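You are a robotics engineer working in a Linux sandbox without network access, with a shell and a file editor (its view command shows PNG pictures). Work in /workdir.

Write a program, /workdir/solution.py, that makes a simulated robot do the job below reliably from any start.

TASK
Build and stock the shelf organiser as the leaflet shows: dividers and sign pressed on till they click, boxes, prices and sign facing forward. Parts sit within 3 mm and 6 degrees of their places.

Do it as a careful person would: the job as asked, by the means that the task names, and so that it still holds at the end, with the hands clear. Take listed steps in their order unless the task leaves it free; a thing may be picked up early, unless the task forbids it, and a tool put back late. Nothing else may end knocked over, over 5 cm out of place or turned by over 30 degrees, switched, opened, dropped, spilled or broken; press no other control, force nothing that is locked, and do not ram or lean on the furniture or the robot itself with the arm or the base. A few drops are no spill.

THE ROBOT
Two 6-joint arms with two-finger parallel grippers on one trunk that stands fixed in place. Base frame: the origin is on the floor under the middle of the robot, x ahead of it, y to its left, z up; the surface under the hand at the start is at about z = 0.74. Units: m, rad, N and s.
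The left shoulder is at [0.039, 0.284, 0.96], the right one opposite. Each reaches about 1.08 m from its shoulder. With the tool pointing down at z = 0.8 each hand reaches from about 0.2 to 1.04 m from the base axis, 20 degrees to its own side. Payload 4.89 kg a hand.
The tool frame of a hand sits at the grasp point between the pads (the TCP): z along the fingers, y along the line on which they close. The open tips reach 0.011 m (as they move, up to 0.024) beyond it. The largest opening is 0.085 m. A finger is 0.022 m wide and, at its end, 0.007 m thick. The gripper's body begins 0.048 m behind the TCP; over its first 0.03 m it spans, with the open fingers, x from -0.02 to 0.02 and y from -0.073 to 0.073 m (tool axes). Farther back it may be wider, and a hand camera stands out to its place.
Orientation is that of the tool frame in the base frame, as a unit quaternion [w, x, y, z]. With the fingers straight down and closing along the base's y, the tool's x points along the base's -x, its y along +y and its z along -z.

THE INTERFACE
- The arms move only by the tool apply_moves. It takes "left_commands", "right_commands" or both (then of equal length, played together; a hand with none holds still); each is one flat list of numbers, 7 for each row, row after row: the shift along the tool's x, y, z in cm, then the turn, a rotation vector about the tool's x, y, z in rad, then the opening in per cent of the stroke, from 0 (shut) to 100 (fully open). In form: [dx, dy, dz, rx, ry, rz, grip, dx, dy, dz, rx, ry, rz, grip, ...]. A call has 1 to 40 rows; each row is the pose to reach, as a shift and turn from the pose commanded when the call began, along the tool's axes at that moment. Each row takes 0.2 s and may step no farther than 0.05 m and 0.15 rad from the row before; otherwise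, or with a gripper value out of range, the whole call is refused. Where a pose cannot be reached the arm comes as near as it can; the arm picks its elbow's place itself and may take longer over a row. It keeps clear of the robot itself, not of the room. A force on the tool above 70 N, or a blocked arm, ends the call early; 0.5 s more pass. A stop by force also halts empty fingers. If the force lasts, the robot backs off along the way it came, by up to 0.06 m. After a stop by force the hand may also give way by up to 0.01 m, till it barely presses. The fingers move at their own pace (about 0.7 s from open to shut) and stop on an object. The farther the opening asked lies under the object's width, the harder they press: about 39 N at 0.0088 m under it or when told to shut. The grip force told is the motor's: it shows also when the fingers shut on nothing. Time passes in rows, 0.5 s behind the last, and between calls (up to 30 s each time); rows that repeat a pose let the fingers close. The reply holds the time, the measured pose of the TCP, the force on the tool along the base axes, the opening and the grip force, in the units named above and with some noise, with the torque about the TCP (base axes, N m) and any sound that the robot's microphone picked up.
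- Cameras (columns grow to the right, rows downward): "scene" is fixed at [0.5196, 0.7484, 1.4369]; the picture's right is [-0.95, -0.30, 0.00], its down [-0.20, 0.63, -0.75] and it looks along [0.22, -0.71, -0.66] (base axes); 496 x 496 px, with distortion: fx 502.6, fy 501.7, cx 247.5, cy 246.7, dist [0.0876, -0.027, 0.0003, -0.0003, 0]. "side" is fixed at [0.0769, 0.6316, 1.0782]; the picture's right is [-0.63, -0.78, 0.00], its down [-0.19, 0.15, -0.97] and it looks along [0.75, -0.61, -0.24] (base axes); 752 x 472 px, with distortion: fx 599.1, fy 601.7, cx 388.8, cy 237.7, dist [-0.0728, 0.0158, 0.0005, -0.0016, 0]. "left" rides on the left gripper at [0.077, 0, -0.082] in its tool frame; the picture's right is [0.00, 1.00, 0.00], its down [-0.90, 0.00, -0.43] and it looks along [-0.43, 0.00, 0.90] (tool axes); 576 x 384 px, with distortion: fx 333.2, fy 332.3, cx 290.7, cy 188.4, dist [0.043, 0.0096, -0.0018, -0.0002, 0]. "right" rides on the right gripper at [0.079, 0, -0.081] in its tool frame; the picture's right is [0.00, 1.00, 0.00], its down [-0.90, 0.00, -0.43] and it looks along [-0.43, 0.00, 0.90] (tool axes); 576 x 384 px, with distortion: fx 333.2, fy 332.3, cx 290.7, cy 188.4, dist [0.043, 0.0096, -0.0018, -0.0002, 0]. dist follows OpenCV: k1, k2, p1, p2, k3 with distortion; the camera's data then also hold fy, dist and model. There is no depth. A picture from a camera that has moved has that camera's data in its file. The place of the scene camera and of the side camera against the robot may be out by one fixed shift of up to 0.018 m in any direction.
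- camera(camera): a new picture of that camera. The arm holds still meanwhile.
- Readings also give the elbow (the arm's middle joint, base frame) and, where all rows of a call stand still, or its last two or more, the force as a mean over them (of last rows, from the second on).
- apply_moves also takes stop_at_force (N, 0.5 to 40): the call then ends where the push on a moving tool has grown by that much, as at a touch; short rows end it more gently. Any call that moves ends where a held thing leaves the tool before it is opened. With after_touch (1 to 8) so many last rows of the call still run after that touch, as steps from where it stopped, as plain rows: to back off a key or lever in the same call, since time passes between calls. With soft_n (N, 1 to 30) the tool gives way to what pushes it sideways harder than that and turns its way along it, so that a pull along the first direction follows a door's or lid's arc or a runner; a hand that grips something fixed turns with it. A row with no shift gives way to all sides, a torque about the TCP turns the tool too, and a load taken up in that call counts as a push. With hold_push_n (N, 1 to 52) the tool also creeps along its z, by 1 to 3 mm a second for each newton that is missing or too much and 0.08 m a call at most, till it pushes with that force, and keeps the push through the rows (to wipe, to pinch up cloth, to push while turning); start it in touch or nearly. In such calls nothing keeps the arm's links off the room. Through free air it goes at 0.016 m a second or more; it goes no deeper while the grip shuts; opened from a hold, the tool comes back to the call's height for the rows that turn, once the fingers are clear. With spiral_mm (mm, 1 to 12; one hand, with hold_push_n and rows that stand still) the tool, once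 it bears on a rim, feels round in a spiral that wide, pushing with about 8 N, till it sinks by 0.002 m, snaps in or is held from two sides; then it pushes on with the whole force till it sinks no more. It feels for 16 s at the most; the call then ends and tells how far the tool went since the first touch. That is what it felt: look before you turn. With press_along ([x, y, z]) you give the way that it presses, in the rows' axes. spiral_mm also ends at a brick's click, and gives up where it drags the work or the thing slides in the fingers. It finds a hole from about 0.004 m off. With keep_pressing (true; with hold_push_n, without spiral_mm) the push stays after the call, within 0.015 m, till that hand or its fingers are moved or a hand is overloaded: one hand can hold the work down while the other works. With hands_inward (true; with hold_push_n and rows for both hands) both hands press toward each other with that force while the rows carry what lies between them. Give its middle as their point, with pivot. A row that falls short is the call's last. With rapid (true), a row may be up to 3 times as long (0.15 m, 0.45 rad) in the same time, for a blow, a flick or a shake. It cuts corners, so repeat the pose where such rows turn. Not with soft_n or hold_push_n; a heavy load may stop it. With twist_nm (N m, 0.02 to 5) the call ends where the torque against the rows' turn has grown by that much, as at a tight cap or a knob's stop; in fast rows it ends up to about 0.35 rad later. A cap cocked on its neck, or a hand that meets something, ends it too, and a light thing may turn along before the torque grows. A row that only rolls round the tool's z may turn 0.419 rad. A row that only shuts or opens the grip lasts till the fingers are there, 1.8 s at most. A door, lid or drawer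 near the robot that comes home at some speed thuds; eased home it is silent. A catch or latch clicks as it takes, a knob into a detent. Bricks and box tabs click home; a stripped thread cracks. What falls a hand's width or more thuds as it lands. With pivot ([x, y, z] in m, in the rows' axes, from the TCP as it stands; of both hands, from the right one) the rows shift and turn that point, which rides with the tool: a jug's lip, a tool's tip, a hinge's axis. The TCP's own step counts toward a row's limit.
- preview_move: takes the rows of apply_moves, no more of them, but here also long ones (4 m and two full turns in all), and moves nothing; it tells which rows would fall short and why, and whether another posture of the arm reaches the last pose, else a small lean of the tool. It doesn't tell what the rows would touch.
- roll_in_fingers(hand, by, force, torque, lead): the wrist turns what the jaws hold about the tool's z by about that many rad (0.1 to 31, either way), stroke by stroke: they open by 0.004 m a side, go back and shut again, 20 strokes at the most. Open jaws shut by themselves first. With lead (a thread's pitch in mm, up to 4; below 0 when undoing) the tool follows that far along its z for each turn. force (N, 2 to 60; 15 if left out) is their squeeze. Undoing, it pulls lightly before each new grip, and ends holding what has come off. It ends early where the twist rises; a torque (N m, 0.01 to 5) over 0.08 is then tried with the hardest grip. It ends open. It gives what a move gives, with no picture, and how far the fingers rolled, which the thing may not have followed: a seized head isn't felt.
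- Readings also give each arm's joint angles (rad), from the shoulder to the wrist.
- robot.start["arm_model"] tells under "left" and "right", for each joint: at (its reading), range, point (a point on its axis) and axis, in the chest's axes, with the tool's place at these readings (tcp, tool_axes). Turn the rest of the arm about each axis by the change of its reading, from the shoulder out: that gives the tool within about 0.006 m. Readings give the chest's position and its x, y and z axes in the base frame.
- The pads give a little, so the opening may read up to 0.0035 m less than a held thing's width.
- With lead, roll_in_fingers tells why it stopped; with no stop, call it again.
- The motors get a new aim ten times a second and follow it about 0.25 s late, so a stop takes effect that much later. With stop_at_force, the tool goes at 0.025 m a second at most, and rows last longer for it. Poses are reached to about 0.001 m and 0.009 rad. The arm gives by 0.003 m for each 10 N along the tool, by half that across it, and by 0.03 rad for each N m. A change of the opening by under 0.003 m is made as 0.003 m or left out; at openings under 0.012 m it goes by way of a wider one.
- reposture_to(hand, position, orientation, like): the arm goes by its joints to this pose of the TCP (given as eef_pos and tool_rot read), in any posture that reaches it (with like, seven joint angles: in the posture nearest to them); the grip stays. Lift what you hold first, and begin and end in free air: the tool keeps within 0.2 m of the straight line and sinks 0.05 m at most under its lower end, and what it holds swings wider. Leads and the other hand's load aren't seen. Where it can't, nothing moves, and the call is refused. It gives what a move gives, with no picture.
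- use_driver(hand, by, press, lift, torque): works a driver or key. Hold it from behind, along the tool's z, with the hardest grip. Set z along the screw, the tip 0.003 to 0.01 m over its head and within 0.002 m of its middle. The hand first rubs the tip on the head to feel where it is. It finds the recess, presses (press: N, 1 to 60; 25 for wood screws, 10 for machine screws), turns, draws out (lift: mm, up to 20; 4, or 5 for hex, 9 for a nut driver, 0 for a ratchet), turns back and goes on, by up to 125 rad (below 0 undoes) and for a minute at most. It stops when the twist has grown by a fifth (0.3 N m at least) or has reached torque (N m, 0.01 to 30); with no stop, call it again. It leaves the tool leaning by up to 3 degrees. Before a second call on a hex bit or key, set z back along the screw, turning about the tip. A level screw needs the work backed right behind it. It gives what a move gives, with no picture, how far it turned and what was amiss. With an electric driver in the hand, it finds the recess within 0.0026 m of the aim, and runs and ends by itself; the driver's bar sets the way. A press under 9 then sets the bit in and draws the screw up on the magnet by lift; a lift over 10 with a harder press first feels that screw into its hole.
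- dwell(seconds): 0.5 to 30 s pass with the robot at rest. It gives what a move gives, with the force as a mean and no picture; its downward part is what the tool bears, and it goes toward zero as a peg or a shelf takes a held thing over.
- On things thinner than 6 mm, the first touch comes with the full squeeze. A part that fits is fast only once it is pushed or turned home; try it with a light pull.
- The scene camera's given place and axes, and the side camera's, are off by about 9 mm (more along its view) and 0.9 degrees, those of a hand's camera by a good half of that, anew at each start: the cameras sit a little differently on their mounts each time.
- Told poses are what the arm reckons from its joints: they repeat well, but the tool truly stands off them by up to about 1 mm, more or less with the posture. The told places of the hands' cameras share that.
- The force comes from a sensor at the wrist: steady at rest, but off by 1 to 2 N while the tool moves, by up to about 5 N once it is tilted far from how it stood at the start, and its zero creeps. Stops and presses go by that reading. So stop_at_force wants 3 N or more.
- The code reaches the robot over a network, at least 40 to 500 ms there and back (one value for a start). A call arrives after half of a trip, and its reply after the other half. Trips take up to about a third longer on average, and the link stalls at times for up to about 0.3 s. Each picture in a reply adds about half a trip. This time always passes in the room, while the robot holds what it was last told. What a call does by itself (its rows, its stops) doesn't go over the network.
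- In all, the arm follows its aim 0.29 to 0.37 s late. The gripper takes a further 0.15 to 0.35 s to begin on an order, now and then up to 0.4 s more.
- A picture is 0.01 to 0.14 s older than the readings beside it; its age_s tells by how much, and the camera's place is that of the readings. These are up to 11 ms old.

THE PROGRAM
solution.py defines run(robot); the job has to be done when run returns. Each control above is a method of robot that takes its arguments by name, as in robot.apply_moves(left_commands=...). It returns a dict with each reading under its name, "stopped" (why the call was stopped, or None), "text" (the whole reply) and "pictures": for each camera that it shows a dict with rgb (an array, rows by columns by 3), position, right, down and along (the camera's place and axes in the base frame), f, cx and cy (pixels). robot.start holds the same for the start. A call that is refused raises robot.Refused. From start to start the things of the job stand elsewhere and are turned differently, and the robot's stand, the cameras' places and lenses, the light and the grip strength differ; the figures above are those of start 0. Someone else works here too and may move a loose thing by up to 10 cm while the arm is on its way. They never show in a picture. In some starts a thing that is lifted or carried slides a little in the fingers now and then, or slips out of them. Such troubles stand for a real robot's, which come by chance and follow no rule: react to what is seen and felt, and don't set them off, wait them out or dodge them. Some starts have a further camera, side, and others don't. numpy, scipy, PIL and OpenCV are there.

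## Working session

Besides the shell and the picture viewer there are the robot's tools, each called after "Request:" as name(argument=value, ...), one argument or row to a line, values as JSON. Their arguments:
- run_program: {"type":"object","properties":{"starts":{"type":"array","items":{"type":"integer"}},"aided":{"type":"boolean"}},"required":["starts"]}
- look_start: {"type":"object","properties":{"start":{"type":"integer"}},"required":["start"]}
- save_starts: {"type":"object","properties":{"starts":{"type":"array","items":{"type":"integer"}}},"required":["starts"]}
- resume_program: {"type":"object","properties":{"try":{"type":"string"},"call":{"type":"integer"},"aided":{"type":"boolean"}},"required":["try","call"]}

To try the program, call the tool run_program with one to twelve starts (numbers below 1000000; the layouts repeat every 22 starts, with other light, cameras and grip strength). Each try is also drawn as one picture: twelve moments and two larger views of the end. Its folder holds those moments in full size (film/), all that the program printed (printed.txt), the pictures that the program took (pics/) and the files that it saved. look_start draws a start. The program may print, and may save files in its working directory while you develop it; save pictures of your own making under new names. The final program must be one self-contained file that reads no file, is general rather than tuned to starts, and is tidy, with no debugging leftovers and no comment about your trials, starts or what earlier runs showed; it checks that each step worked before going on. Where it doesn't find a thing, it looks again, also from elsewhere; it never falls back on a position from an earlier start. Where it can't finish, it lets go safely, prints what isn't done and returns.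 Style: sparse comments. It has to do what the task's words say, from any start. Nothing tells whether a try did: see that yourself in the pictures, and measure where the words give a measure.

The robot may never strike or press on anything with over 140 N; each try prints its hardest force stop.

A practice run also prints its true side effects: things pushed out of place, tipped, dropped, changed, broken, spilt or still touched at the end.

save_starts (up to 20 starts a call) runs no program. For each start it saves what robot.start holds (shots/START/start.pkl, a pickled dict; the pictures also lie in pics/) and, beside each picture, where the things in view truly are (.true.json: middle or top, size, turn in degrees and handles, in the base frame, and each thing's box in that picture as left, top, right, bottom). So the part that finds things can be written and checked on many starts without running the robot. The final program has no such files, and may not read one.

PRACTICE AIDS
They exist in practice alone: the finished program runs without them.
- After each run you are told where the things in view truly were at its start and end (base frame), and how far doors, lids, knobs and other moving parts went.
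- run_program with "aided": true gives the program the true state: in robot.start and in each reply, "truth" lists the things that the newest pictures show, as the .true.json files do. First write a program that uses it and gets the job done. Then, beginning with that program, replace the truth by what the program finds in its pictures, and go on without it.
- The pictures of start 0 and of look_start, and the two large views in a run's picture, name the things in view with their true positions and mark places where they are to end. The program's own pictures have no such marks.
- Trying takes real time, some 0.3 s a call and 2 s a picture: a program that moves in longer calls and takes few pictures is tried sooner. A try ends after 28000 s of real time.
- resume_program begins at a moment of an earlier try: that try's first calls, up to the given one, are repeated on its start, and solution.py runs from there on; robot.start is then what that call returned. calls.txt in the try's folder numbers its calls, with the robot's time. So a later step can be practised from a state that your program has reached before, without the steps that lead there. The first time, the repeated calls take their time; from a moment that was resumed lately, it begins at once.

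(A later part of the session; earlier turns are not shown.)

Request:
run_program(
  starts=[12,13,15,17],
  aided=true,
)

```text
start 12: the program ran to its end; ended at 1339 s after 595 calls; force stops 0; side effects: none; picture: runs/013_start12/film.png
truly, at the start (base frame, m): shelf organiser base middle [0.827, -0.02, 0.75], turned -101.0 degrees; clear front stop middle [0.671, 0.342, 0.776], turned -84.0 degrees; clear front stop middle [0.716, 0.346, 0.776], turned -84.0 degrees; clear front stop middle [0.761, 0.35, 0.776], turned -84.0 degrees; grey back stop middle [0.683, 0.238, 0.786], turned -84.0 degrees; grey back stop middle [0.728, 0.243, 0.786], turned -84.0 degrees; grey back stop middle [0.773, 0.247, 0.786], turned -84.0 degrees; pink rose mask box middle [1.003, -0.058, 0.8], turned -90.0 degrees; pink rose mask box middle [0.687, -0.355, 0.8], turned -99.0 degrees; pink price clip middle [0.713, -0.548, 0.758], turned -160.0 degrees; teal sea spray box middle [0.95, -0.492, 0.8], turned 9.0 degrees; teal sea spray box middle [0.857, -0.231, 0.8], turned 85.0 degrees; teal price clip middle [0.659, -0.155, 0.758], turned -146.0 degrees; orange ginger tonic box middle [0.793, -0.377, 0.8], turned 3.0 degrees; orange ginger tonic box middle [0.854, -0.508, 0.8], turned -119.0 degrees; orange price clip middle [0.777, -0.275, 0.758], turned -15.0 degrees
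truly, at the end (base frame, m): shelf organiser base middle [0.827, -0.02, 0.75], turned -101.0 degrees; clear front stop middle [0.738, -0.089, 0.784], turned -101.0 degrees; clear front stop middle [0.754, -0.006, 0.784], turned -101.0 degrees; clear front stop middle [0.771, 0.078, 0.784], turned -101.0 degrees; grey back stop middle [0.848, -0.111, 0.794], turned -101.0 degrees; grey back stop middle [0.864, -0.028, 0.794], turned -101.0 degrees; grey back stop middle [0.881, 0.056, 0.794], turned 79.0 degrees; pink rose mask box middle [0.852, 0.062, 0.812], turned -101.0 degrees; pink rose mask box middle [0.804, 0.071, 0.812], turned -101.0 degrees; pink price clip middle [0.771, 0.077, 0.808], turned -101.0 degrees; teal sea spray box middle [0.788, -0.012, 0.812], turned -101.0 degrees; teal sea spray box middle [0.834, -0.022, 0.812], turned -102.0 degrees; teal price clip middle [0.754, -0.006, 0.808], turned -101.0 degrees; orange ginger tonic box middle [0.819, -0.105, 0.812], turned -101.0 degrees; orange ginger tonic box middle [0.77, -0.095, 0.812], turned -101.0 degrees; orange price clip middle [0.737, -0.09, 0.808], turned -101.0 degrees
The organiser is built and stocked.
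cpu 53 calls 595 views 133 t 1338.4

start 13: the program ran to its end; ended at 1697 s after 783 calls; force stops 0; side effects: none; picture: runs/013_start13/film.png
truly, at the start (base frame, m): shelf organiser base middle [0.888, -0.047, 0.75], turned 97.0 degrees; clear front stop middle [0.675, 0.318, 0.776], turned -91.0 degrees; clear front stop middle [0.72, 0.317, 0.776], turned -91.0 degrees; clear front stop middle [0.765, 0.316, 0.776], turned -91.0 degrees; grey back stop middle [0.674, 0.214, 0.786], turned -91.0 degrees; grey back stop middle [0.719, 0.213, 0.786], turned -91.0 degrees; grey back stop middle [0.764, 0.212, 0.786], turned -91.0 degrees; pink rose mask box middle [0.814, -0.396, 0.8], turned -120.0 degrees; pink rose mask box middle [0.683, -0.415, 0.8], turned -63.0 degrees; pink price clip middle [0.661, -0.267, 0.758], turned 108.0 degrees; teal sea spray box middle [0.91, -0.256, 0.8], turned -81.0 degrees; teal sea spray box middle [0.729, -0.167, 0.8], turned 112.0 degrees; teal price clip middle [0.645, -0.11, 0.758], turned 168.0 degrees; orange ginger tonic box middle [0.708, -0.035, 0.8], turned 80.0 degrees; orange ginger tonic box middle [0.954, -0.446, 0.8], turned 66.0 degrees; orange price clip middle [0.711, -0.516, 0.758], turned 178.0 degrees
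truly, at the end (base frame, m): shelf organiser base middle [0.788, -0.025, 0.75], turned 94.0 degrees; clear front stop middle [0.856, 0.065, 0.784], turned 94.0 degrees; clear front stop middle [0.862, -0.019, 0.784], turned 94.0 degrees; clear front stop middle [0.868, -0.105, 0.784], turned 94.0 degrees; grey back stop middle [0.745, 0.057, 0.794], turned -86.0 degrees; grey back stop middle [0.75, -0.027, 0.794], turned -86.0 degrees; grey back stop middle [0.756, -0.112, 0.794], turned -86.0 degrees; pink rose mask box middle [0.786, -0.109, 0.812], turned 94.0 degrees; pink rose mask box middle [0.833, -0.106, 0.812], turned 94.0 degrees; pink price clip middle [0.868, -0.105, 0.808], turned 93.0 degrees; teal sea spray box middle [0.829, -0.021, 0.812], turned 94.0 degrees; teal sea spray box middle [0.78, -0.026, 0.812], turned 94.0 degrees; teal price clip middle [0.863, -0.02, 0.808], turned 94.0 degrees; orange ginger tonic box middle [0.773, 0.06, 0.812], turned 94.0 degrees; orange ginger tonic box middle [0.824, 0.062, 0.812], turned 94.0 degrees; orange price clip middle [0.856, 0.065, 0.808], turned 94.0 degrees
the right hand has no free way; trying again
The organiser is built and stocked.
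cpu 76 calls 783 views 172 t 1697.4

start 15: the program ran to its end; ended at 1655 s after 754 calls; force stops 0; side effects: none; picture: runs/013_start15/film.png
truly, at the start (base frame, m): shelf organiser base middle [0.859, 0.094, 0.75], turned -98.0 degrees; clear front stop middle [0.665, 0.446, 0.776], turned -96.0 degrees; clear front stop middle [0.709, 0.441, 0.776], turned -96.0 degrees; clear front stop middle [0.754, 0.436, 0.776], turned -96.0 degrees; grey back stop middle [0.655, 0.342, 0.786], turned -96.0 degrees; grey back stop middle [0.7, 0.337, 0.786], turned -96.0 degrees; grey back stop middle [0.745, 0.333, 0.786], turned -96.0 degrees; pink rose mask box middle [0.695, 0.21, 0.8], turned 149.0 degrees; pink rose mask box middle [0.655, -0.01, 0.8], turned 65.0 degrees; pink price clip middle [0.668, -0.391, 0.758], turned 9.0 degrees; teal sea spray box middle [0.771, -0.216, 0.8], turned -128.0 degrees; teal sea spray box middle [1.013, 0.046, 0.8], turned -8.0 degrees; teal price clip middle [0.66, -0.129, 0.758], turned 51.0 degrees; orange ginger tonic box middle [0.827, -0.317, 0.8], turned -179.0 degrees; orange ginger tonic box middle [0.699, -0.325, 0.8], turned 177.0 degrees; orange price clip middle [0.659, 0.074, 0.758], turned 7.0 degrees
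truly, at the end (base frame, m): shelf organiser base middle [0.828, 0.076, 0.75], turned -97.0 degrees; clear front stop middle [0.744, 0.001, 0.784], turned -97.0 degrees; clear front stop middle [0.765, 0.169, 0.784], turned -97.0 degrees; clear front stop middle [0.754, 0.086, 0.784], turned 83.0 degrees; grey back stop middle [0.855, -0.013, 0.794], turned 83.0 degrees; grey back stop middle [0.866, 0.071, 0.794], turned -97.0 degrees; grey back stop middle [0.876, 0.156, 0.794], turned 83.0 degrees; pink rose mask box middle [0.847, 0.16, 0.812], turned -97.0 degrees; pink rose mask box middle [0.798, 0.167, 0.812], turned -97.0 degrees; pink price clip middle [0.765, 0.17, 0.808], turned -97.0 degrees; teal sea spray box middle [0.788, 0.082, 0.812], turned -97.0 degrees; teal sea spray box middle [0.837, 0.076, 0.812], turned -97.0 degrees; teal price clip middle [0.754, 0.085, 0.808], turned -97.0 degrees; orange ginger tonic box middle [0.826, -0.009, 0.812], turned -97.0 degrees; orange ginger tonic box middle [0.776, -0.003, 0.812], turned -97.0 degrees; orange price clip middle [0.744, 0.002, 0.808], turned -97.0 degrees
the sign is not where it was; trying again
The organiser is built and stocked.
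cpu 108 calls 754 views 170 t 1654.8

start 17: the program ran to its end; ended at 2123 s after 840 calls; force stops 0; side effects: none; picture: runs/013_start17/film.png
truly, at the start (base frame, m): shelf organiser base middle [0.875, 0.107, 0.75], turned -15.0 degrees; clear front stop middle [0.712, 0.504, 0.776], turned -90.0 degrees; clear front stop middle [0.757, 0.504, 0.776], turned -90.0 degrees; clear front stop middle [0.802, 0.504, 0.776], turned -90.0 degrees; grey back stop middle [0.713, 0.4, 0.786], turned -90.0 degrees; grey back stop middle [0.758, 0.4, 0.786], turned -90.0 degrees; grey back stop middle [0.803, 0.4, 0.786], turned -90.0 degrees; pink rose mask box middle [0.668, -0.226, 0.8], turned -160.0 degrees; pink rose mask box middle [0.953, -0.344, 0.8], turned -132.0 degrees; pink price clip middle [0.649, -0.018, 0.758], turned -92.0 degrees; teal sea spray box middle [1.02, -0.147, 0.8], turned 4.0 degrees; teal sea spray box middle [0.735, -0.123, 0.8], turned 122.0 degrees; teal price clip middle [0.666, 0.08, 0.758], turned 151.0 degrees; orange ginger tonic box middle [0.704, -0.349, 0.8], turned 13.0 degrees; orange ginger tonic box middle [0.758, -0.223, 0.8], turned -118.0 degrees; orange price clip middle [0.891, -0.209, 0.758], turned -42.0 degrees
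truly, at the end (base frame, m): shelf organiser base middle [0.779, 0.121, 0.75], turned -13.0 degrees; clear front stop middle [0.68, 0.068, 0.784], turned 167.0 degrees; clear front stop middle [0.763, 0.049, 0.784], turned 167.0 degrees; clear front stop middle [0.846, 0.03, 0.784], turned 167.0 degrees; grey back stop middle [0.704, 0.176, 0.794], turned 167.0 degrees; grey back stop middle [0.87, 0.139, 0.794], turned 167.0 degrees; grey back stop middle [0.788, 0.158, 0.794], turned 167.0 degrees; pink rose mask box middle [0.697, 0.148, 0.812], turned -13.0 degrees; pink rose mask box middle [0.687, 0.099, 0.812], turned -13.0 degrees; pink price clip middle [0.68, 0.067, 0.808], turned -13.0 degrees; teal sea spray box middle [0.77, 0.081, 0.812], turned -13.0 degrees; teal sea spray box middle [0.78, 0.129, 0.812], turned -13.0 degrees; teal price clip middle [0.763, 0.049, 0.808], turned -13.0 degrees; orange ginger tonic box middle [0.853, 0.062, 0.812], turned -12.0 degrees; orange ginger tonic box middle [0.863, 0.111, 0.812], turned -13.0 degrees; orange price clip middle [0.845, 0.03, 0.808], turned -13.0 degrees
the left hand has no free way; trying again
The organiser is built and stocked.
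cpu 179 calls 840 views 197 t 2123.2
```

```bash
cd /workdir; python3 lg.py '013_*'; for s in 12 13 15 17; do cp runs/013_start$s/survey.pkl tmp/survey$s.pkl; done
```

```text
## runs/013_start12
s1 [117 275s] lower force [ 0.2 -0.4  6.6]
s5 [242 535s] hold v54 v55 [-1.2  0.4 -3.7][ 0.4 -0.4  0.3] 0.88 
s6 [264 583s] hold v59 v60 [-0.7  0.6  5.1][ 0.3 -1.   0.1] 0.70 
s6 [264 583s] hold v59 v60 [-0.9  0.5  6. ][ 0.3 -3.1  0.2] 0.90 
s19 [568 1266s] hold v128 [2.7 0.  3.8][0.1 0.1 0. ] 0.76 
s19 [568 1266s] hold v128 [ 2.9 -0.6  4.1][0.  0.1 0. ] 0.78 
s19 [568 1266s] hold v128 [ 3.  -0.7  4.1][0.  0.1 0. ] 0.79 
s19 The organiser is built and stocked.
s19 cpu 53 calls 595 views 133 t 1338.4
   err rms true [0.6 0.7 0.2] seen-true [0.4 0.5 0.5] ['s14 teal box seen[ 0.1 -1.1 -0.7] true[ 0.6 -1.7  0. ]', 's19 teal box seen[-0.  -1.  -0.7] true[ 0.6 -1.7  0. ]']
## runs/013_start13
s [48 100s] pull [-80.  60.   0.] ['teal box', 'orange box', 'divider'] right
s [72 173s] hold v26 [-4.5 -0.6  0.7][-0.   0.6 -0. ] 0.87 
s [99 228s] pulled None [-75.2  53.8   0.4]
s [106]   ?? shelf organiser base [0.822, 0.008, 0.75] 98.0 tilt 0 lost
s [114 268s] found v32 v33 v34 base [0.823 0.009 0.746] [ 0. -0.  1.] 0.67
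s [122 289s] found v32 v33 v34 v35 v36 v37 base [0.823 0.007 0.746] [-0. -0.  1.] 0.77
s [122 289s] pull [-40. -40.   0.] [] right
s [130 312s] pulled None [-37.1 -37.   -1.1]
s [137]   ?? shelf organiser base [0.788, -0.025, 0.75] 94.0 tilt 0 lost
s [143 345s] found v39 v40 v41 base [ 0.789 -0.024  0.746] [-0. -0.  1.] 0.82
s0 [153 371s] hold v43 [-2.5 -0.1  8.5][-0.1  4.1  0.2] 0.74 
s1 [218 497s] hold v55 [-2.5 -0.5  5.4][-0.  -2.7 -0.1] 0.75 
s15 the orange box is not in its place; trying again
s15 the right hand has no free way; trying again
s19 The organiser is built and stocked.
s19 cpu 76 calls 783 views 172 t 1697.4
   err rms true [0.9 0.8 0.2] seen-true [0.6 0.4 0.7] ['s13 pink box seen[ 0.9 -1.  -0.8] true[ 1.3 -1.5 -0. ]', 's15 orange box seen[ 1.7  0.7 -0.6] true[1.8 0.3 0. ]', 's15 orange box seen[ 1.8  0.8 -0.4] true[1.8 0.3 0. ]', 's19 pink box seen[ 0.9 -0.6 -0.6] true[ 1.3 -1.6 -0. ]']
## runs/013_start15
s [56 150s] found v22 v23 v24 pink box [0.696 0.21  0.802] [ 0. -0.  1.] 0.81
s [56 150s] pull [-40. -20.   0.] [] left
s [64 185s] pulled None [-38.  -17.4  -2.2]
s [70]   ?? shelf organiser base [0.828, 0.076, 0.75] -97.0 tilt 0 lost
s [77 216s] found v26 v27 v28 base [0.829 0.077 0.746] [-0.  0.  1.] 0.71
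s [85 236s] found v26 v27 v28 v29 v30 v31 base [0.828 0.077 0.746] [ 0. -0.  1.] 0.75
s2 [194 446s] hold v51 [-1.6 -0.6  4.2][-0.2  0.1  0. ] 0.86 
s7 [358 777s] lower force [-0.2  0.5 44.9]
s7 [361 781s] hold v82 [-5.3  0.2  4.3][ 0.  -5.5 -0. ] 0.65 
s7 [366 788s] lower force [-0.1 -0.1 37.5]
s7 [367 805s] spiral None [-2.  -1.3 35.9]
s7 [375 817s] lower force [-0.7 -0.5 35.4]
s7 [376 834s] spiral None [ 0.   0.8 34.9]
s7 the front stop does not go home; trying again
s7 [380]   ?? clear front stop [0.751, 0.435, 0.804] -95.0 tilt 9 known
s7 [385]   ?? clear front stop [0.791, 0.442, 0.755] -102.0 tilt 112 known
s7 the front stop is not where it was; trying again
s7 [394 871s] found v86 v87 v88 front stop [0.791 0.442 0.757] [0.03 0.91 0.41] 0.77
s7 [401 890s] found v86 v87 v88 v89 v90 v91 front stop [0.791 0.442 0.757] [0.03 0.91 0.41] 0.80
s7 [411 915s] hold v93 [-4.3 -0.   3.3][ 0.  -3.6 -0. ] 0.63 
s10 [478]   !! None stopped in row 8 (right hand): the held thing left the tool; the commanded pose is now the measured one
s10 the pink price clip slipped out of the fingers; trying again
s10 [482]   ?? pink price clip [0.647, -0.422, 0.758] 32.0 tilt 0 lost
s10 [487 1073s] found v108 v109 v110 pink price clip [ 0.649 -0.422  0.758] [-0.  0.  1.] 0.78
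s11 [523 1159s] hold v117 v118 [ 0.1 -0.8  4.4][ 0.  -8.9 -0.1] 0.63 
s12 [542 1194s] hold v122 [-3.   0.   3.9][ 0.  -0.9 -0. ] 0.82 
s13 [579]   ?? pink rose mask box [0.834, 0.159, 0.86] -97.0 tilt 0 known
s13 [582 1278s] hold v130 v131 [ 1.3 -0.2  8. ][ 0.  -0.7 -0.1] 0.71 
s13 [582 1278s] hold v130 v131 [ 1.2 -0.2  8. ][ 0.  -0.7 -0.1] 0.71 
s18 [694 1506s] hold v155 v156 [-1.7 -0.2  6.9][ 0.1 -0.7 -0.2] 0.72 
s18 [694 1506s] hold v155 v156 [-1.7 -0.2  7. ][ 0.1 -0.7 -0.2] 0.72 
s19 the sign is not where it was; trying again
s19 [717 1564s] found v160 v161 v162 sign [ 1.013 -0.203  0.83 ] [-0.  0.  1.] 0.78
s19 The organiser is built and stocked.
s19 cpu 108 calls 754 views 170 t 1654.8
   err rms true [0.8 0.5 0.2] seen-true [0.5 0.4 0.6] []
## runs/013_start17
s [57 165s] found v22 v23 v24 sign [ 0.949 -0.137  0.834] [ 0.   -0.01  1.  ] 0.71
s [68 203s] found v22 v23 v24 v25 v26 v27 sign [ 0.95  -0.137  0.832] [-0.  0.  1.] 0.63
s [79 250s] found v28 v29 v30 teal box [ 1.019 -0.149  0.798] [-0.01 -0.    1.  ] 0.63
s [87 294s] found v28 v29 v30 v31 v32 v33 teal box [ 1.021 -0.148  0.8  ] [-0. -0. -1.] 0.68
s [98 357s] found v35 v36 v37 pink price clip [ 0.65  -0.019  0.758] [0. 0. 1.] 0.72
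s [107 394s] found v35 v36 v37 v38 v39 v40 pink price clip [ 0.649 -0.019  0.758] [-0.01 -0.11  0.99] 0.59
s [114 424s] found v41 v42 v43 teal price clip [0.667 0.079 0.76 ] [-0.  0.  1.] 0.83
s [116]   ?? teal sea spray box [0.735, -0.123, 0.8] 122.0 tilt 0 lost
s [121 448s] found v44 v45 v46 teal box [ 0.736 -0.124  0.801] [-0.  0.  1.] 0.88
s [121 448s] pull [-120.   20.    0.] ['teal price clip'] left
s [143]   !! None stopped in row 11 (left hand): the held thing left the tool; the commanded pose is now the measured one
s [143 498s] pulled stopped in row 11 (left hand): the held thing left the tool; the commanded pose is now the measured one [-80.   11.5  -0.1]
s [149]   ?? shelf organiser base [0.828, 0.114, 0.75] -12.0 tilt 0 lost
s [154 523s] found v51 v52 v53 base [0.826 0.114 0.746] [-0. -0.  1.] 0.91
s [154 523s] pull [-60.  20.   0.] [] left
s [161]   !! None stopped in row 9 (left hand): the held thing left the tool; the commanded pose is now the measured one
s [161 539s] pulled stopped in row 9 (left hand): the held thing left the tool; the commanded pose is now the measured one [-60.1  19.   -0.5]
s [167]   ?? shelf organiser base [0.804, 0.123, 0.75] -12.0 tilt 0 lost
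s [172 564s] found v55 v56 v57 base [0.802 0.122 0.746] [ 0. -0.  1.] 0.91
s [172 564s] pull [-40.  -0.   0.] [] left
s [179 580s] pulled None [-35.2   1.4   0. ]
s [185]   ?? shelf organiser base [0.779, 0.121, 0.75] -13.0 tilt 0 lost
s [190 610s] found v59 v60 v61 base [0.777 0.12  0.746] [-0. -0.  1.] 0.73
s [199 641s] found v59 v60 v61 v62 v63 v64 base [0.777 0.12  0.746] [-0.  0.  1.] 0.72
s0 [208 665s] hold v66 [ 1.4 -0.7 -0.4][-0.1  6.7  0.4] 0.77 
s0 the divider is not where it was; trying again
s0 [221 699s] found v68 v69 v70 divider [0.678 0.303 0.767] [ 0. -0.  1.] 0.82
s2 [345 994s] lower force [ 0.6 -0.3  5.1]
s3 [369 1056s] lower force [0.9 0.3 5.1]
s9 [501 1350s] lower force [ 0.1 -0.8 45.2]
s9 [511 1364s] lower force [ 1.1 -0.5 46.8]
s9 [512]   !! None stopped in row 6 (left hand): it sank and bears again, or is held from two sides; the commanded pose is now th
s9 [512 1382s] spiral stopped in row 6 (left hand): it sank and bears again, or is held from two sides; the commanded pose is now the measured one [ 0.1 
s15 the orange box is not in its place; trying again
s15 the left hand has no free way; trying again
s19 The organiser is built and stocked.
s19 cpu 179 calls 840 views 197 t 2123.2
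   err rms true [0.6 1.  0.2] seen-true [0.3 0.5 0.6] ['s15 orange box seen[ 0.8 -2.4 -0.3] true[ 0.8 -2.9 -0. ]', 's15 orange box seen[ 0.8 -2.  -0.6] true[ 0.8 -2.9 -0. ]']
```

```bash
cd /workdir && ls && wc -l src/*.py
```

```text
build.py
col.py
crop.py
dv.py
ed.py
geo.py
lay.py
lg.py
lib0.py
m1.py
m2.py
m3.py
m4.py
meas.py
mont.py
pics
runs
shots
showv.py
solution.py
src
src_011
start0
sv.py
t1.py
t2.py
t3.py
t4.py
t5.py
t6.py
t7.py
t8.py
t9.py
t_kin.py
tmp
topv.py
   236 src/a_core.py
   204 src/b_shapes.py
   491 src/c_vision.py
   267 src/d_plan.py
   295 src/e_scene.py
   462 src/f_job.py
   124 src/z_dev.py
  2079 total
```

```bash
cd /workdir && cat src/a_core.py src/b_shapes.py
```

```text
"""Builds and stocks the shelf organiser with two arms and their hand cameras."""
import itertools
from collections import namedtuple
from contextlib import suppress
from functools import cached_property

import cv2
import numpy as np
from scipy.spatial.transform import Rotation

MM = 0.001
TABLE = 0.74
X, Y, Z = np.eye(3)
rad = np.radians
norm = np.linalg.norm


class Trouble(Exception):
    """A step did not work."""


class Blocked(Trouble):
    """There is no free way; nothing has moved."""


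# ---------------------------------------------------------------- poses

def frame(rotation=np.eye(3), position=(0, 0, 0)):
    pose = np.eye(4)
    pose[:3, :3], pose[:3, 3] = rotation, position
    return pose


def turn(vector):
    return Rotation.from_rotvec(vector).as_matrix()


def spin(axis, degrees):
    return frame(turn(axis * rad(degrees)))


def shift(*vector):
    return frame(position=np.ravel(vector))


def inv(pose):
    return frame(pose[:3, :3].T, -pose[:3, :3].T @ pose[:3, 3])


def apply(pose, points):
    return np.asarray(points) @ pose[:3, :3].T + pose[:3, 3]


def rotvec(rotation):
    return Rotation.from_matrix(rotation).as_rotvec()


def on_table(x, y, yaw):
    return frame(turn(Z * yaw), (x, y, TABLE))


def apart(a, b):
    return norm(a[:3, 3] - b[:3, 3]), norm(rotvec(a[:3, :3].T @ b[:3, :3]))


def line(a, b, step, turn_step=0.1):
    distance, angle = apart(a, b)
    count = max(1, int(np.ceil(max(distance / step, angle / turn_step))))
    vector = rotvec(a[:3, :3].T @ b[:3, :3])
    return [frame(a[:3, :3] @ turn(vector * f), a[:3, 3] + f * (b[:3, 3] - a[:3, 3]))
            for f in np.arange(1, count + 1) / count]


DOWN = frame(np.diag([-1.0, 1.0, -1.0]))


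# ---------------------------------------------------------------- arm

SHOULDER = np.array([0.06, 0.42, 0.96])
UPPER_ARM, FOREARM, SIDESTEP, WRIST, HAND = 0.425, 0.392, 0.134, 0.1, 0.242
MIRROR = np.diag([1.0, -1.0, 1.0, 1.0])
STROKE = 0.085


def mirrored(side, poses):
    return poses if side == "left" else MIRROR @ poses @ MIRROR


def dot(a, b):
    return (a * b).sum(-1)


def inverse_kinematics(side, poses):
    """Heading, shoulder, elbow, wrist pitch, wrist lean and roll for each pose; and the stretch."""
    poses = mirrored(side, np.asarray(poses))
    tool = poses[..., :3, 2]
    centre = poses[..., :3, 3] - HAND * tool - SHOULDER
    radius = np.maximum(np.hypot(centre[..., 0], centre[..., 1]), 0.14)
    heading = np.arctan2(centre[..., 1], centre[..., 0]) + np.arcsin(SIDESTEP / radius)
    ahead = np.stack([np.cos(heading), np.sin(heading), 0 * heading], -1)
    lean = np.arcsin(np.clip(dot(tool, np.cross(Z, ahead)), -1, 1))
    pitch = np.arctan2(-dot(tool, ahead), -tool[..., 2])
    link = np.cos(pitch)[..., None] * ahead - np.sin(pitch)[..., None] * Z
    out, up = dot(centre - WRIST * link, ahead), centre[..., 2] - WRIST * link[..., 2]
    stretch = np.hypot(out, up)
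    elbow = np.arccos(np.clip((stretch ** 2 - UPPER_ARM ** 2 - FOREARM ** 2)
                              / (2 * UPPER_ARM * FOREARM), -1, 1))
    shoulder = np.arctan2(out, up) - np.arctan2(FOREARM * np.sin(elbow),
                                                UPPER_ARM + FOREARM * np.cos(elbow))
    roll = np.arctan2(dot(np.cross(link, poses[..., :3, 0]), tool), -dot(link, poses[..., :3, 0]))
    return np.stack([heading, shoulder, elbow, pitch, lean, roll], -1), stretch


def forward_kinematics(side, joints):
    """Tool poses, and the elbow's and the wrist's centres."""
    heading, shoulder, elbow, pitch, lean, roll = np.moveaxis(joints[..., None], -2, 0)
    ahead = np.cos(heading) * X + np.sin(heading) * Y
    across = np.cross(Z, ahead)
    knee = SHOULDER + UPPER_ARM * (np.sin(shoulder) * ahead + np.cos(shoulder) * Z)
    wrist = knee + FOREARM * (np.sin(shoulder + elbow) * ahead + np.cos(shoulder + elbow) * Z)
    link = np.cos(pitch) * ahead - np.sin(pitch) * Z
    tool = -np.cos(lean) * (np.sin(pitch) * ahead + np.cos(pitch) * Z) + np.sin(lean) * across
    first = -np.cos(roll) * link + np.sin(roll) * np.cross(tool, link)
    bend = wrist - SIDESTEP * across
    poses = np.zeros(joints.shape[:-1] + (4, 4))
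    poses[..., :3, :] = np.stack([first, np.cross(tool, first), tool,
                                  bend + WRIST * link + HAND * tool], -1)
    poses[..., 3, 3] = 1
    centres = np.stack([knee, wrist, bend, bend + WRIST * link], -2)
    return mirrored(side, poses), centres * (1, 1 if side == "left" else -1, 1)


def reachable(joints, stretch, limit=0.812):
    return ((stretch < limit) & (stretch > 0.25) & (abs(joints[..., 5]) < 2.95)
            & (abs(joints[..., 4]) < 1.15) & (joints[..., 3] < 1.15) & (joints[..., 3] > -1.5))


def fingertip(gap):
    """How far the fingertips reach beyond the TCP."""
    return 0.0245 - 0.0135 * (max(gap, 0.0) / STROKE) ** 2.5


class Arm:
    def __init__(self, robot, side):
        self.robot, self.side = robot, side
        self.opening = STROKE
        self.held = self.hold = self.grasp = self.source = None
        self.mount, self.tint = np.eye(4), None
        self.heard = ""
        self.read(robot.start)
        self.aim = self.pose

    def read(self, reply):
        w, x, y, z = reply[self.side + "_tool_rot"]
        self.pose = frame(Rotation.from_quat([x, y, z, w]).as_matrix(), reply[self.side + "_eef_pos"])
        self.gap = reply[self.side + "_finger_gap"]
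        self.heard += reply.get("heard") or ""

    def feel(self, stopped=None):
        """Keeps track of the held part."""
        if self.held:
            self.held.pose = self.pose @ self.hold
            if "left the tool" in (stopped or "") or self.gap < self.grasp.width - 3 * MM:
                part, self.held = self.held, None
                part.forget()
                raise Trouble(f"the {part} slipped out of the fingers")

    @property
    def joints(self):
        return inverse_kinematics(self.side, self.aim)[0]

    def play(self, poses, rest=0, **options):
        """Runs through the poses; tells why the arm stopped early, if it did."""
        poses = list(poses) + [poses[-1]] * rest
        while poses:
            rows, origin = [], inv(self.aim)
            while poses and len(rows) < 40:
                step = origin @ poses[0]
                vector = rotvec(step[:3, :3])
                if rows and norm(vector) > 2.7:
                    break
                rows.append([*(100 * step[:3, 3]), *vector, 100 * self.opening / STROKE])
                last = poses.pop(0)
            commands = {self.side + "_commands": np.round(rows, 5).ravel().tolist()}
            reply = self.robot.apply_moves(**commands, **options)
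            self.read(reply)
            stopped = reply["stopped"]
            distance, angle = apart(self.pose, last)
            adrift = stopped or "hold_push_n" in options or distance > 0.008 or angle > 0.06
            self.aim = self.pose if adrift else last
            self.feel(stopped)
            if stopped:
                return stopped
        return None

    def slide(self, goal, step=0.02, rest=0, **options):
        return self.play(line(self.aim, goal, step), rest, **options)

    def grip(self, opening):
        self.opening = float(np.clip(opening, 0, STROKE))
        self.play([self.aim], rest=1)

    def settle(self, goal):
        """Takes out what is left between the measured pose and the goal."""
        for _ in range(3):
            distance, angle = apart(self.pose, goal)
            if distance < 0.3 * MM and angle < 0.003:
                break
            self.slide(goal @ inv(self.pose) @ self.aim, step=0.01, rest=1)

    def press(self, force, rows=6, **options):
        """Pushes straight down with the force."""
        return self.play([self.aim] * rows, hold_push_n=force, press_along=(-self.aim[2, :3]).tolist(), **options)

    def follow(self, waypoints, rest=2):
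        """Moves through joint waypoints, slowing down at each."""
        rows = []
        for start, end in zip(waypoints, waypoints[1:]):
            poses = forward_kinematics(self.side, np.linspace(start, end, 80))[0]
            turns = Rotation.from_matrix(poses[:-1, :3, :3].transpose(0, 2, 1) @ poses[1:, :3, :3])
            pace = np.maximum(norm(np.diff(poses[:, :3, 3], axis=0), axis=1) / 0.042, turns.magnitude() / 0.135)
            elapsed = np.r_[0, np.cumsum(pace + 1e-9)]
            weights = np.r_[0.4, np.ones(int(np.ceil(elapsed[-1]))), 0.3]
            shares = np.interp(np.cumsum(weights) / weights.sum() * elapsed[-1], elapsed, np.linspace(0, 1, 80))
            rows += list(forward_kinematics(self.side, start + shares[:, None] * (end - start))[0])
        return self.play(rows, rest)


CAMERA = frame(np.array([[0, 1, 0], [-0.9026, 0, -0.4305], [-0.4305, 0, 0.9026]]).T, (0.078, 0, -0.0815))
CAMERA[:3, :3] = Rotation.from_matrix(CAMERA[:3, :3]).as_matrix()


def looking_at(target, azimuth, elevation, distance, roll=0):
    """The tool pose whose camera looks at the target; angles in degrees."""
    camera = spin(Z, azimuth) @ spin(Y, elevation - 90) @ frame(np.array([Y, X, -Z]).T) @ spin(Z, roll)
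    return shift(target) @ camera @ shift(0, 0, -distance) @ inv(CAMERA)


# ---------------------------------------------------------------- shapes

TAN, WOOD, ORANGE, PINK, RED, TEAL, WHITE, DARK = (1 << k for k in range(8))
LANES = {PINK: -85, TEAL: 0, ORANGE: 85}
CLEAR = WHITE | DARK
COLOUR_NAMES = {PINK: "pink", TEAL: "teal", ORANGE: "orange"}
CORNERS = np.array(list(itertools.product((-1, 1), repeat=3)))
UPRIGHT, OVERTURNED = np.eye(4), spin(X, 180)
ON_FACE = [spin(X, 90), spin(X, -90)]
ON_SIDE = [spin(Y, 90), spin(Y, -90)]


class Solid(namedtuple("Solid", "centre axes half")):
    """A set of oriented blocks."""

    @staticmethod
    def of(blocks):
        limits = np.sort(np.reshape(blocks, (-1, 3, 2)) * MM)
        return Solid(limits.mean(2), np.tile(np.eye(3), (len(limits), 1, 1)), np.diff(limits)[..., 0] / 2)

    @staticmethod
    def join(solids):
        return Solid(*(np.concatenate(field) for field in zip(Solid.of([]), *solids)))

    def at(self, pose):
        return Solid(apply(pose, self.centre), pose[:3, :3] @ self.axes, self.half)

    def grown(self, margin):
        return Solid(self.centre, self.axes, self.half + margin)

    def only(self, chosen):
        return Solid(*(field[chosen] for field in self))

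    def corners(self):
        return self.centre[:, None] + (CORNERS * self.half[:, None]) @ self.axes.transpose(0, 2, 1)

    def local(self, points):
        return (points - self.centre[:, None]) @ self.axes

    def distance(self, points):
        """From each block to each point."""
        return norm(np.maximum(abs(self.local(points)) - self.half[:, None], 0), axis=2)

    def hides(self, points, eye):
        middle = points.mean(0)
        sight = np.linspace(middle, eye, 12)
        slack = norm(points - middle, axis=1).max() + norm(eye - middle) / 20
        near = self.only(self.distance(sight).min(1) < slack)
        start, half = near.local(points), near.half[:, None]
        way = near.local(eye[None]) - start + 1e-12
        a, b = (-half - start) / way, (half - start) / way
        enter, leave = np.minimum(a, b).max(2), np.maximum(a, b).min(2)
        return ((enter < leave) & (leave > 0) & (leave < 1)).any(0)


NOTHING = Solid.of([])


def both(x0, x1, *rest):
    return [(x0, x1, *rest), (-x1, -x0, *rest)]


def edge_samples(solid, spacing):
    """Points on the blocks' edges, each with its edge's direction and the corner that it is on."""
    samples = []
    for centre, _, half in zip(*solid):
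        for axis in np.flatnonzero(half):
            way, count = np.eye(3)[axis], max(2, round(2 * half[axis] / spacing))
            for corner in np.unique(np.where(half > 0, CORNERS, 1) * (1 - way), axis=0):
                samples += [(centre + (corner + f * way) * half, way, corner)
                            for f in (2 * np.arange(count) + 1) / count - 1]
    return np.reshape(samples, (-1, 3, 3))


def lattice(centre, half, spacing):
    counts = np.maximum(np.round(2 * half / spacing), 1)
    return centre + half * np.array(list(itertools.product(*((2 * np.arange(n) + 1) / n - 1 for n in counts))))


class Shape:
    """Blocks (x0, x1, y0, y1, z0, z1) in mm, z up from the foot and the front toward -y.

    Marks are (rectangle, colour) that tell the front; colour None is any but the part's own.
    Lines and studs are further rectangles that show. Bevelled edges show only as a silhouette.
    A half turn about one of the axes leaves the shape as it is, but for its marks.
    """

    def __init__(self, name, blocks, rests=(UPRIGHT,), marks=(), lines=(), studs=(), bevelled=False, axes=(Z,)):
        self.name, self.rests = name, rests
        self.solid = Solid.of(blocks)
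        self.vertices = self.solid.corners().reshape(-1, 3)
        low, high = self.vertices.min(0), self.vertices.max(0)
        self.centre, self.size = (low + high) / 2, high - low
        self.radius = norm(self.size) / 2
        self.hull = Solid.of(np.c_[low, high] / MM)
        self.flips = [UPRIGHT] + [shift(self.centre) @ spin(axis, 180) @ shift(-self.centre) for axis in axes]
        self.alike = self.flips[:1] if marks else self.flips
        spacing = max(2 * MM, self.radius / 30)
        edges = edge_samples(self.solid, spacing)
        filled = sum((self.solid.distance(edges[:, 0] + 0.3 * MM * corner) == 0).any(0) * 1 for corner in CORNERS)
        edges = np.r_[edges[filled == 2], edge_samples(Solid.of(list(studs)), spacing)]
        edges[:, 2] *= bevelled
        drawn = edge_samples(Solid.of(list(lines)), spacing) * [[1], [1], [0]]
        self.edges, self.ways, self.rims = np.r_[edges, drawn].transpose(1, 0, 2)
        self.skin = np.concatenate([lattice(centre + sign * half * axis, half * (1 - axis), 2.5 * spacing)
                                    for centre, _, half in zip(*self.solid)
                                    for axis in np.eye(3) for sign in (-1, 1)])
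        patches = Solid.of([patch for patch, _ in marks])
        self.marks = [(lattice(centre, half, 3 * MM), np.sign(centre - self.centre) * (half == 0), colour)
                      for centre, half, (_, colour) in zip(patches.centre, patches.half, marks)]

    def resting(self, rest, x, y, yaw, floor=TABLE):
        """The pose that has the part's middle over x, y."""
        middle, lowest = apply(rest, self.centre), min(0, apply(rest, self.vertices)[:, 2].min())
        return shift(x, y, floor) @ frame(turn(Z * yaw)) @ shift(-middle[0], -middle[1], -lowest) @ rest


DIVIDER_X = (-127.5, -42.5, 42.5, 127.5)
DECK = 12
STRIPS = [((x - 24.2, x + 24.2, -88.4, -81.0, DECK, DECK), colour) for colour, x in LANES.items()]
STUDS = ([(x - 2.3, x + 2.3, y - 5.7, y + 5.7, 20, 20) for x in DIVIDER_X for y in (-50, 14)]
         + both(64.3, 75.7, 69.7, 74.3, 20, 20))
POCKETS = [(x, y) for x in (-52, 52) for y in (-45, 0, 45)]
SLOTS = [shift(x * MM, y * MM, 4 * MM) for x, y in POCKETS]
PRICE = (-22, 22, -7, -7, 7, 29)

BASE = Shape("base", [(-145, 145, -90, 90, 1.7, DECK - 1.2)], marks=STRIPS, lines=[s for s, _ in STRIPS],
             studs=STUDS, bevelled=True)
DIVIDER = Shape("divider", [(-50, 50, -10, 10, 0, 13), (-50, 50, -2, 2, 0, 46), *both(49, 52.8, -10, 10, 0, 48),
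                            *both(59.2, 63, -10, 10, 0, 48), *both(50, 62, -5, 5, 0, 48)],
                [UPRIGHT, ON_FACE[0], OVERTURNED])
BACK_STOP = Shape("back stop", [(-36.6, 36.6, -2.2, 2.2, 0.6, 84.4)], ON_FACE[:1], bevelled=True, axes=(Z, X, Y))
FRONT_STOP = Shape("front stop", [(-36.6, 36.6, -2.2, 2.2, 0.6, 63.4)], ON_FACE[:1], bevelled=True, axes=(Z, X, Y))
CLIP = Shape("price clip", [(-26, 26, -7, 7, 26, 36), (-26, 26, -7, -3, 0, 36), (-26, 26, 3, 7, 0, 36)],
             [UPRIGHT, *ON_FACE, OVERTURNED, *ON_SIDE], marks=[(PRICE, None)])
BOX = Shape("box", [(-27, 27, -22, 22, 0, 120)], [UPRIGHT, *ON_FACE, *ON_SIDE, OVERTURNED],
            marks=[((-16, 16, 22, 22, 11, 25), None)], axes=(Z, X, Y))
SIGN = Shape("sign", [(-100, 100, -14, 14, 0, 16), *both(78.5, 92, -2.7, 2.7, 0, 127), (-100, 100, -2, 2, 126, 180)],
             [UPRIGHT, spin(X, 93.7), spin(X, -93.7)], marks=[((-95, 95, -2, -2, 130, 176), RED)])
RACK = Shape("rack", [(-98.5, 98.5, -62, 62, 0, 20)],
             lines=[(x - 38, x + 38, y - 2.9, y + 2.9, 20, 20) for x, y in POCKETS])
LEAFLET = Shape("leaflet", [(-215, 215, 0, 3, 3, 305)], [spin(X, -30.5)])
FOOTPRINTS = {SIGN: Shape("foot", [(-100, 100, -14, 14, 0, 16)]), LEAFLET: Shape("foot", [(-215, 215, 0, 60, 0, 6)])}
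STOPS, CLICKING, MOVABLE = (BACK_STOP, FRONT_STOP), (DIVIDER, SIGN), (DIVIDER, CLIP, BOX, SIGN)


class Step:
    """One step of the leaflet: a part's place on the base, and the point above from which it goes there."""

    def __init__(self, shape, colour, place, rise, yaw=0):
        self.shape, self.colour = shape, colour
        self.place, self.rise = shift(np.array(place) * MM) @ spin(Z, yaw), np.array(rise) * MM


STEPS = ([Step(DIVIDER, WHITE, (x, -18, DECK), (0, 0, 18), 90) for x in DIVIDER_X]
         + [Step(BACK_STOP, DARK, (x, 38, DECK), (0, 0, 58)) for x in LANES.values()]
         + [Step(FRONT_STOP, CLEAR, (x, -74, DECK), (0, 0, 58)) for x in LANES.values()]
         + [Step(CLIP, colour, (x, -74, 50), (0, 0, 36)) for colour, x in LANES.items()]
         + [Step(BOX, colour, (x, 9, DECK), (0, -10, 58)) for colour, x in LANES.items()]
         + [Step(BOX, colour, (x, -40.5, DECK), (0, -10, 86)) for colour, x in LANES.items()]
         + [Step(SIGN, DARK | RED, (0, 72, DECK), (0, 8, 18))])


class Part:
    """A thing on the table. One that sits on the base or in the rack has that as its carrier, and a place on it."""

    def __init__(self, shape, colour, pose=None):
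        self.shape, self.colour, self.pose = shape, colour, pose
        self.carrier = self.place = self.last = self.taken_at = None
        self.unsure, self.corrections = False, 0

    def forget(self):
        if self.pose is not None:
            self.last, self.pose, self.carrier = self.pose, None, None

    def __str__(self):
        return f"{COLOUR_NAMES.get(self.colour, '')} {self.shape.name}".strip()

    def at(self, pose):
        return Part(self.shape, self.colour, pose)

    @property
    def middle(self):
        return apply(self.pose, self.shape.centre)

    @property
    def solid(self):
        return self.shape.solid.at(self.pose)


def solid_of(parts):
    return Solid.join(part.solid for part in parts)


def fingers(gap):
    inner, tip = gap / 2 / MM, fingertip(gap) / MM
    blocks = [(-11, 11, inner, inner + 7, tip - 38, tip), (-13.5, 13.5, inner + 1, inner + 14, tip - 40, tip - 7),
              (-19, 19, inner, inner + 34, tip - 60, tip - 38), (-19, 19, 0, max(64, inner + 34), -100, tip - 60)]
    return Solid.of(blocks + [(x0, x1, -y1, -y0, z0, z1) for x0, x1, y0, y1, z0, z1 in blocks])


HAND_BODY = Solid.of([(-38, 38, -38, 38, -215, -100), (-57, -30, -20, 20, -128, -90), (30, 112, -25, 25, -130, -78)])
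```

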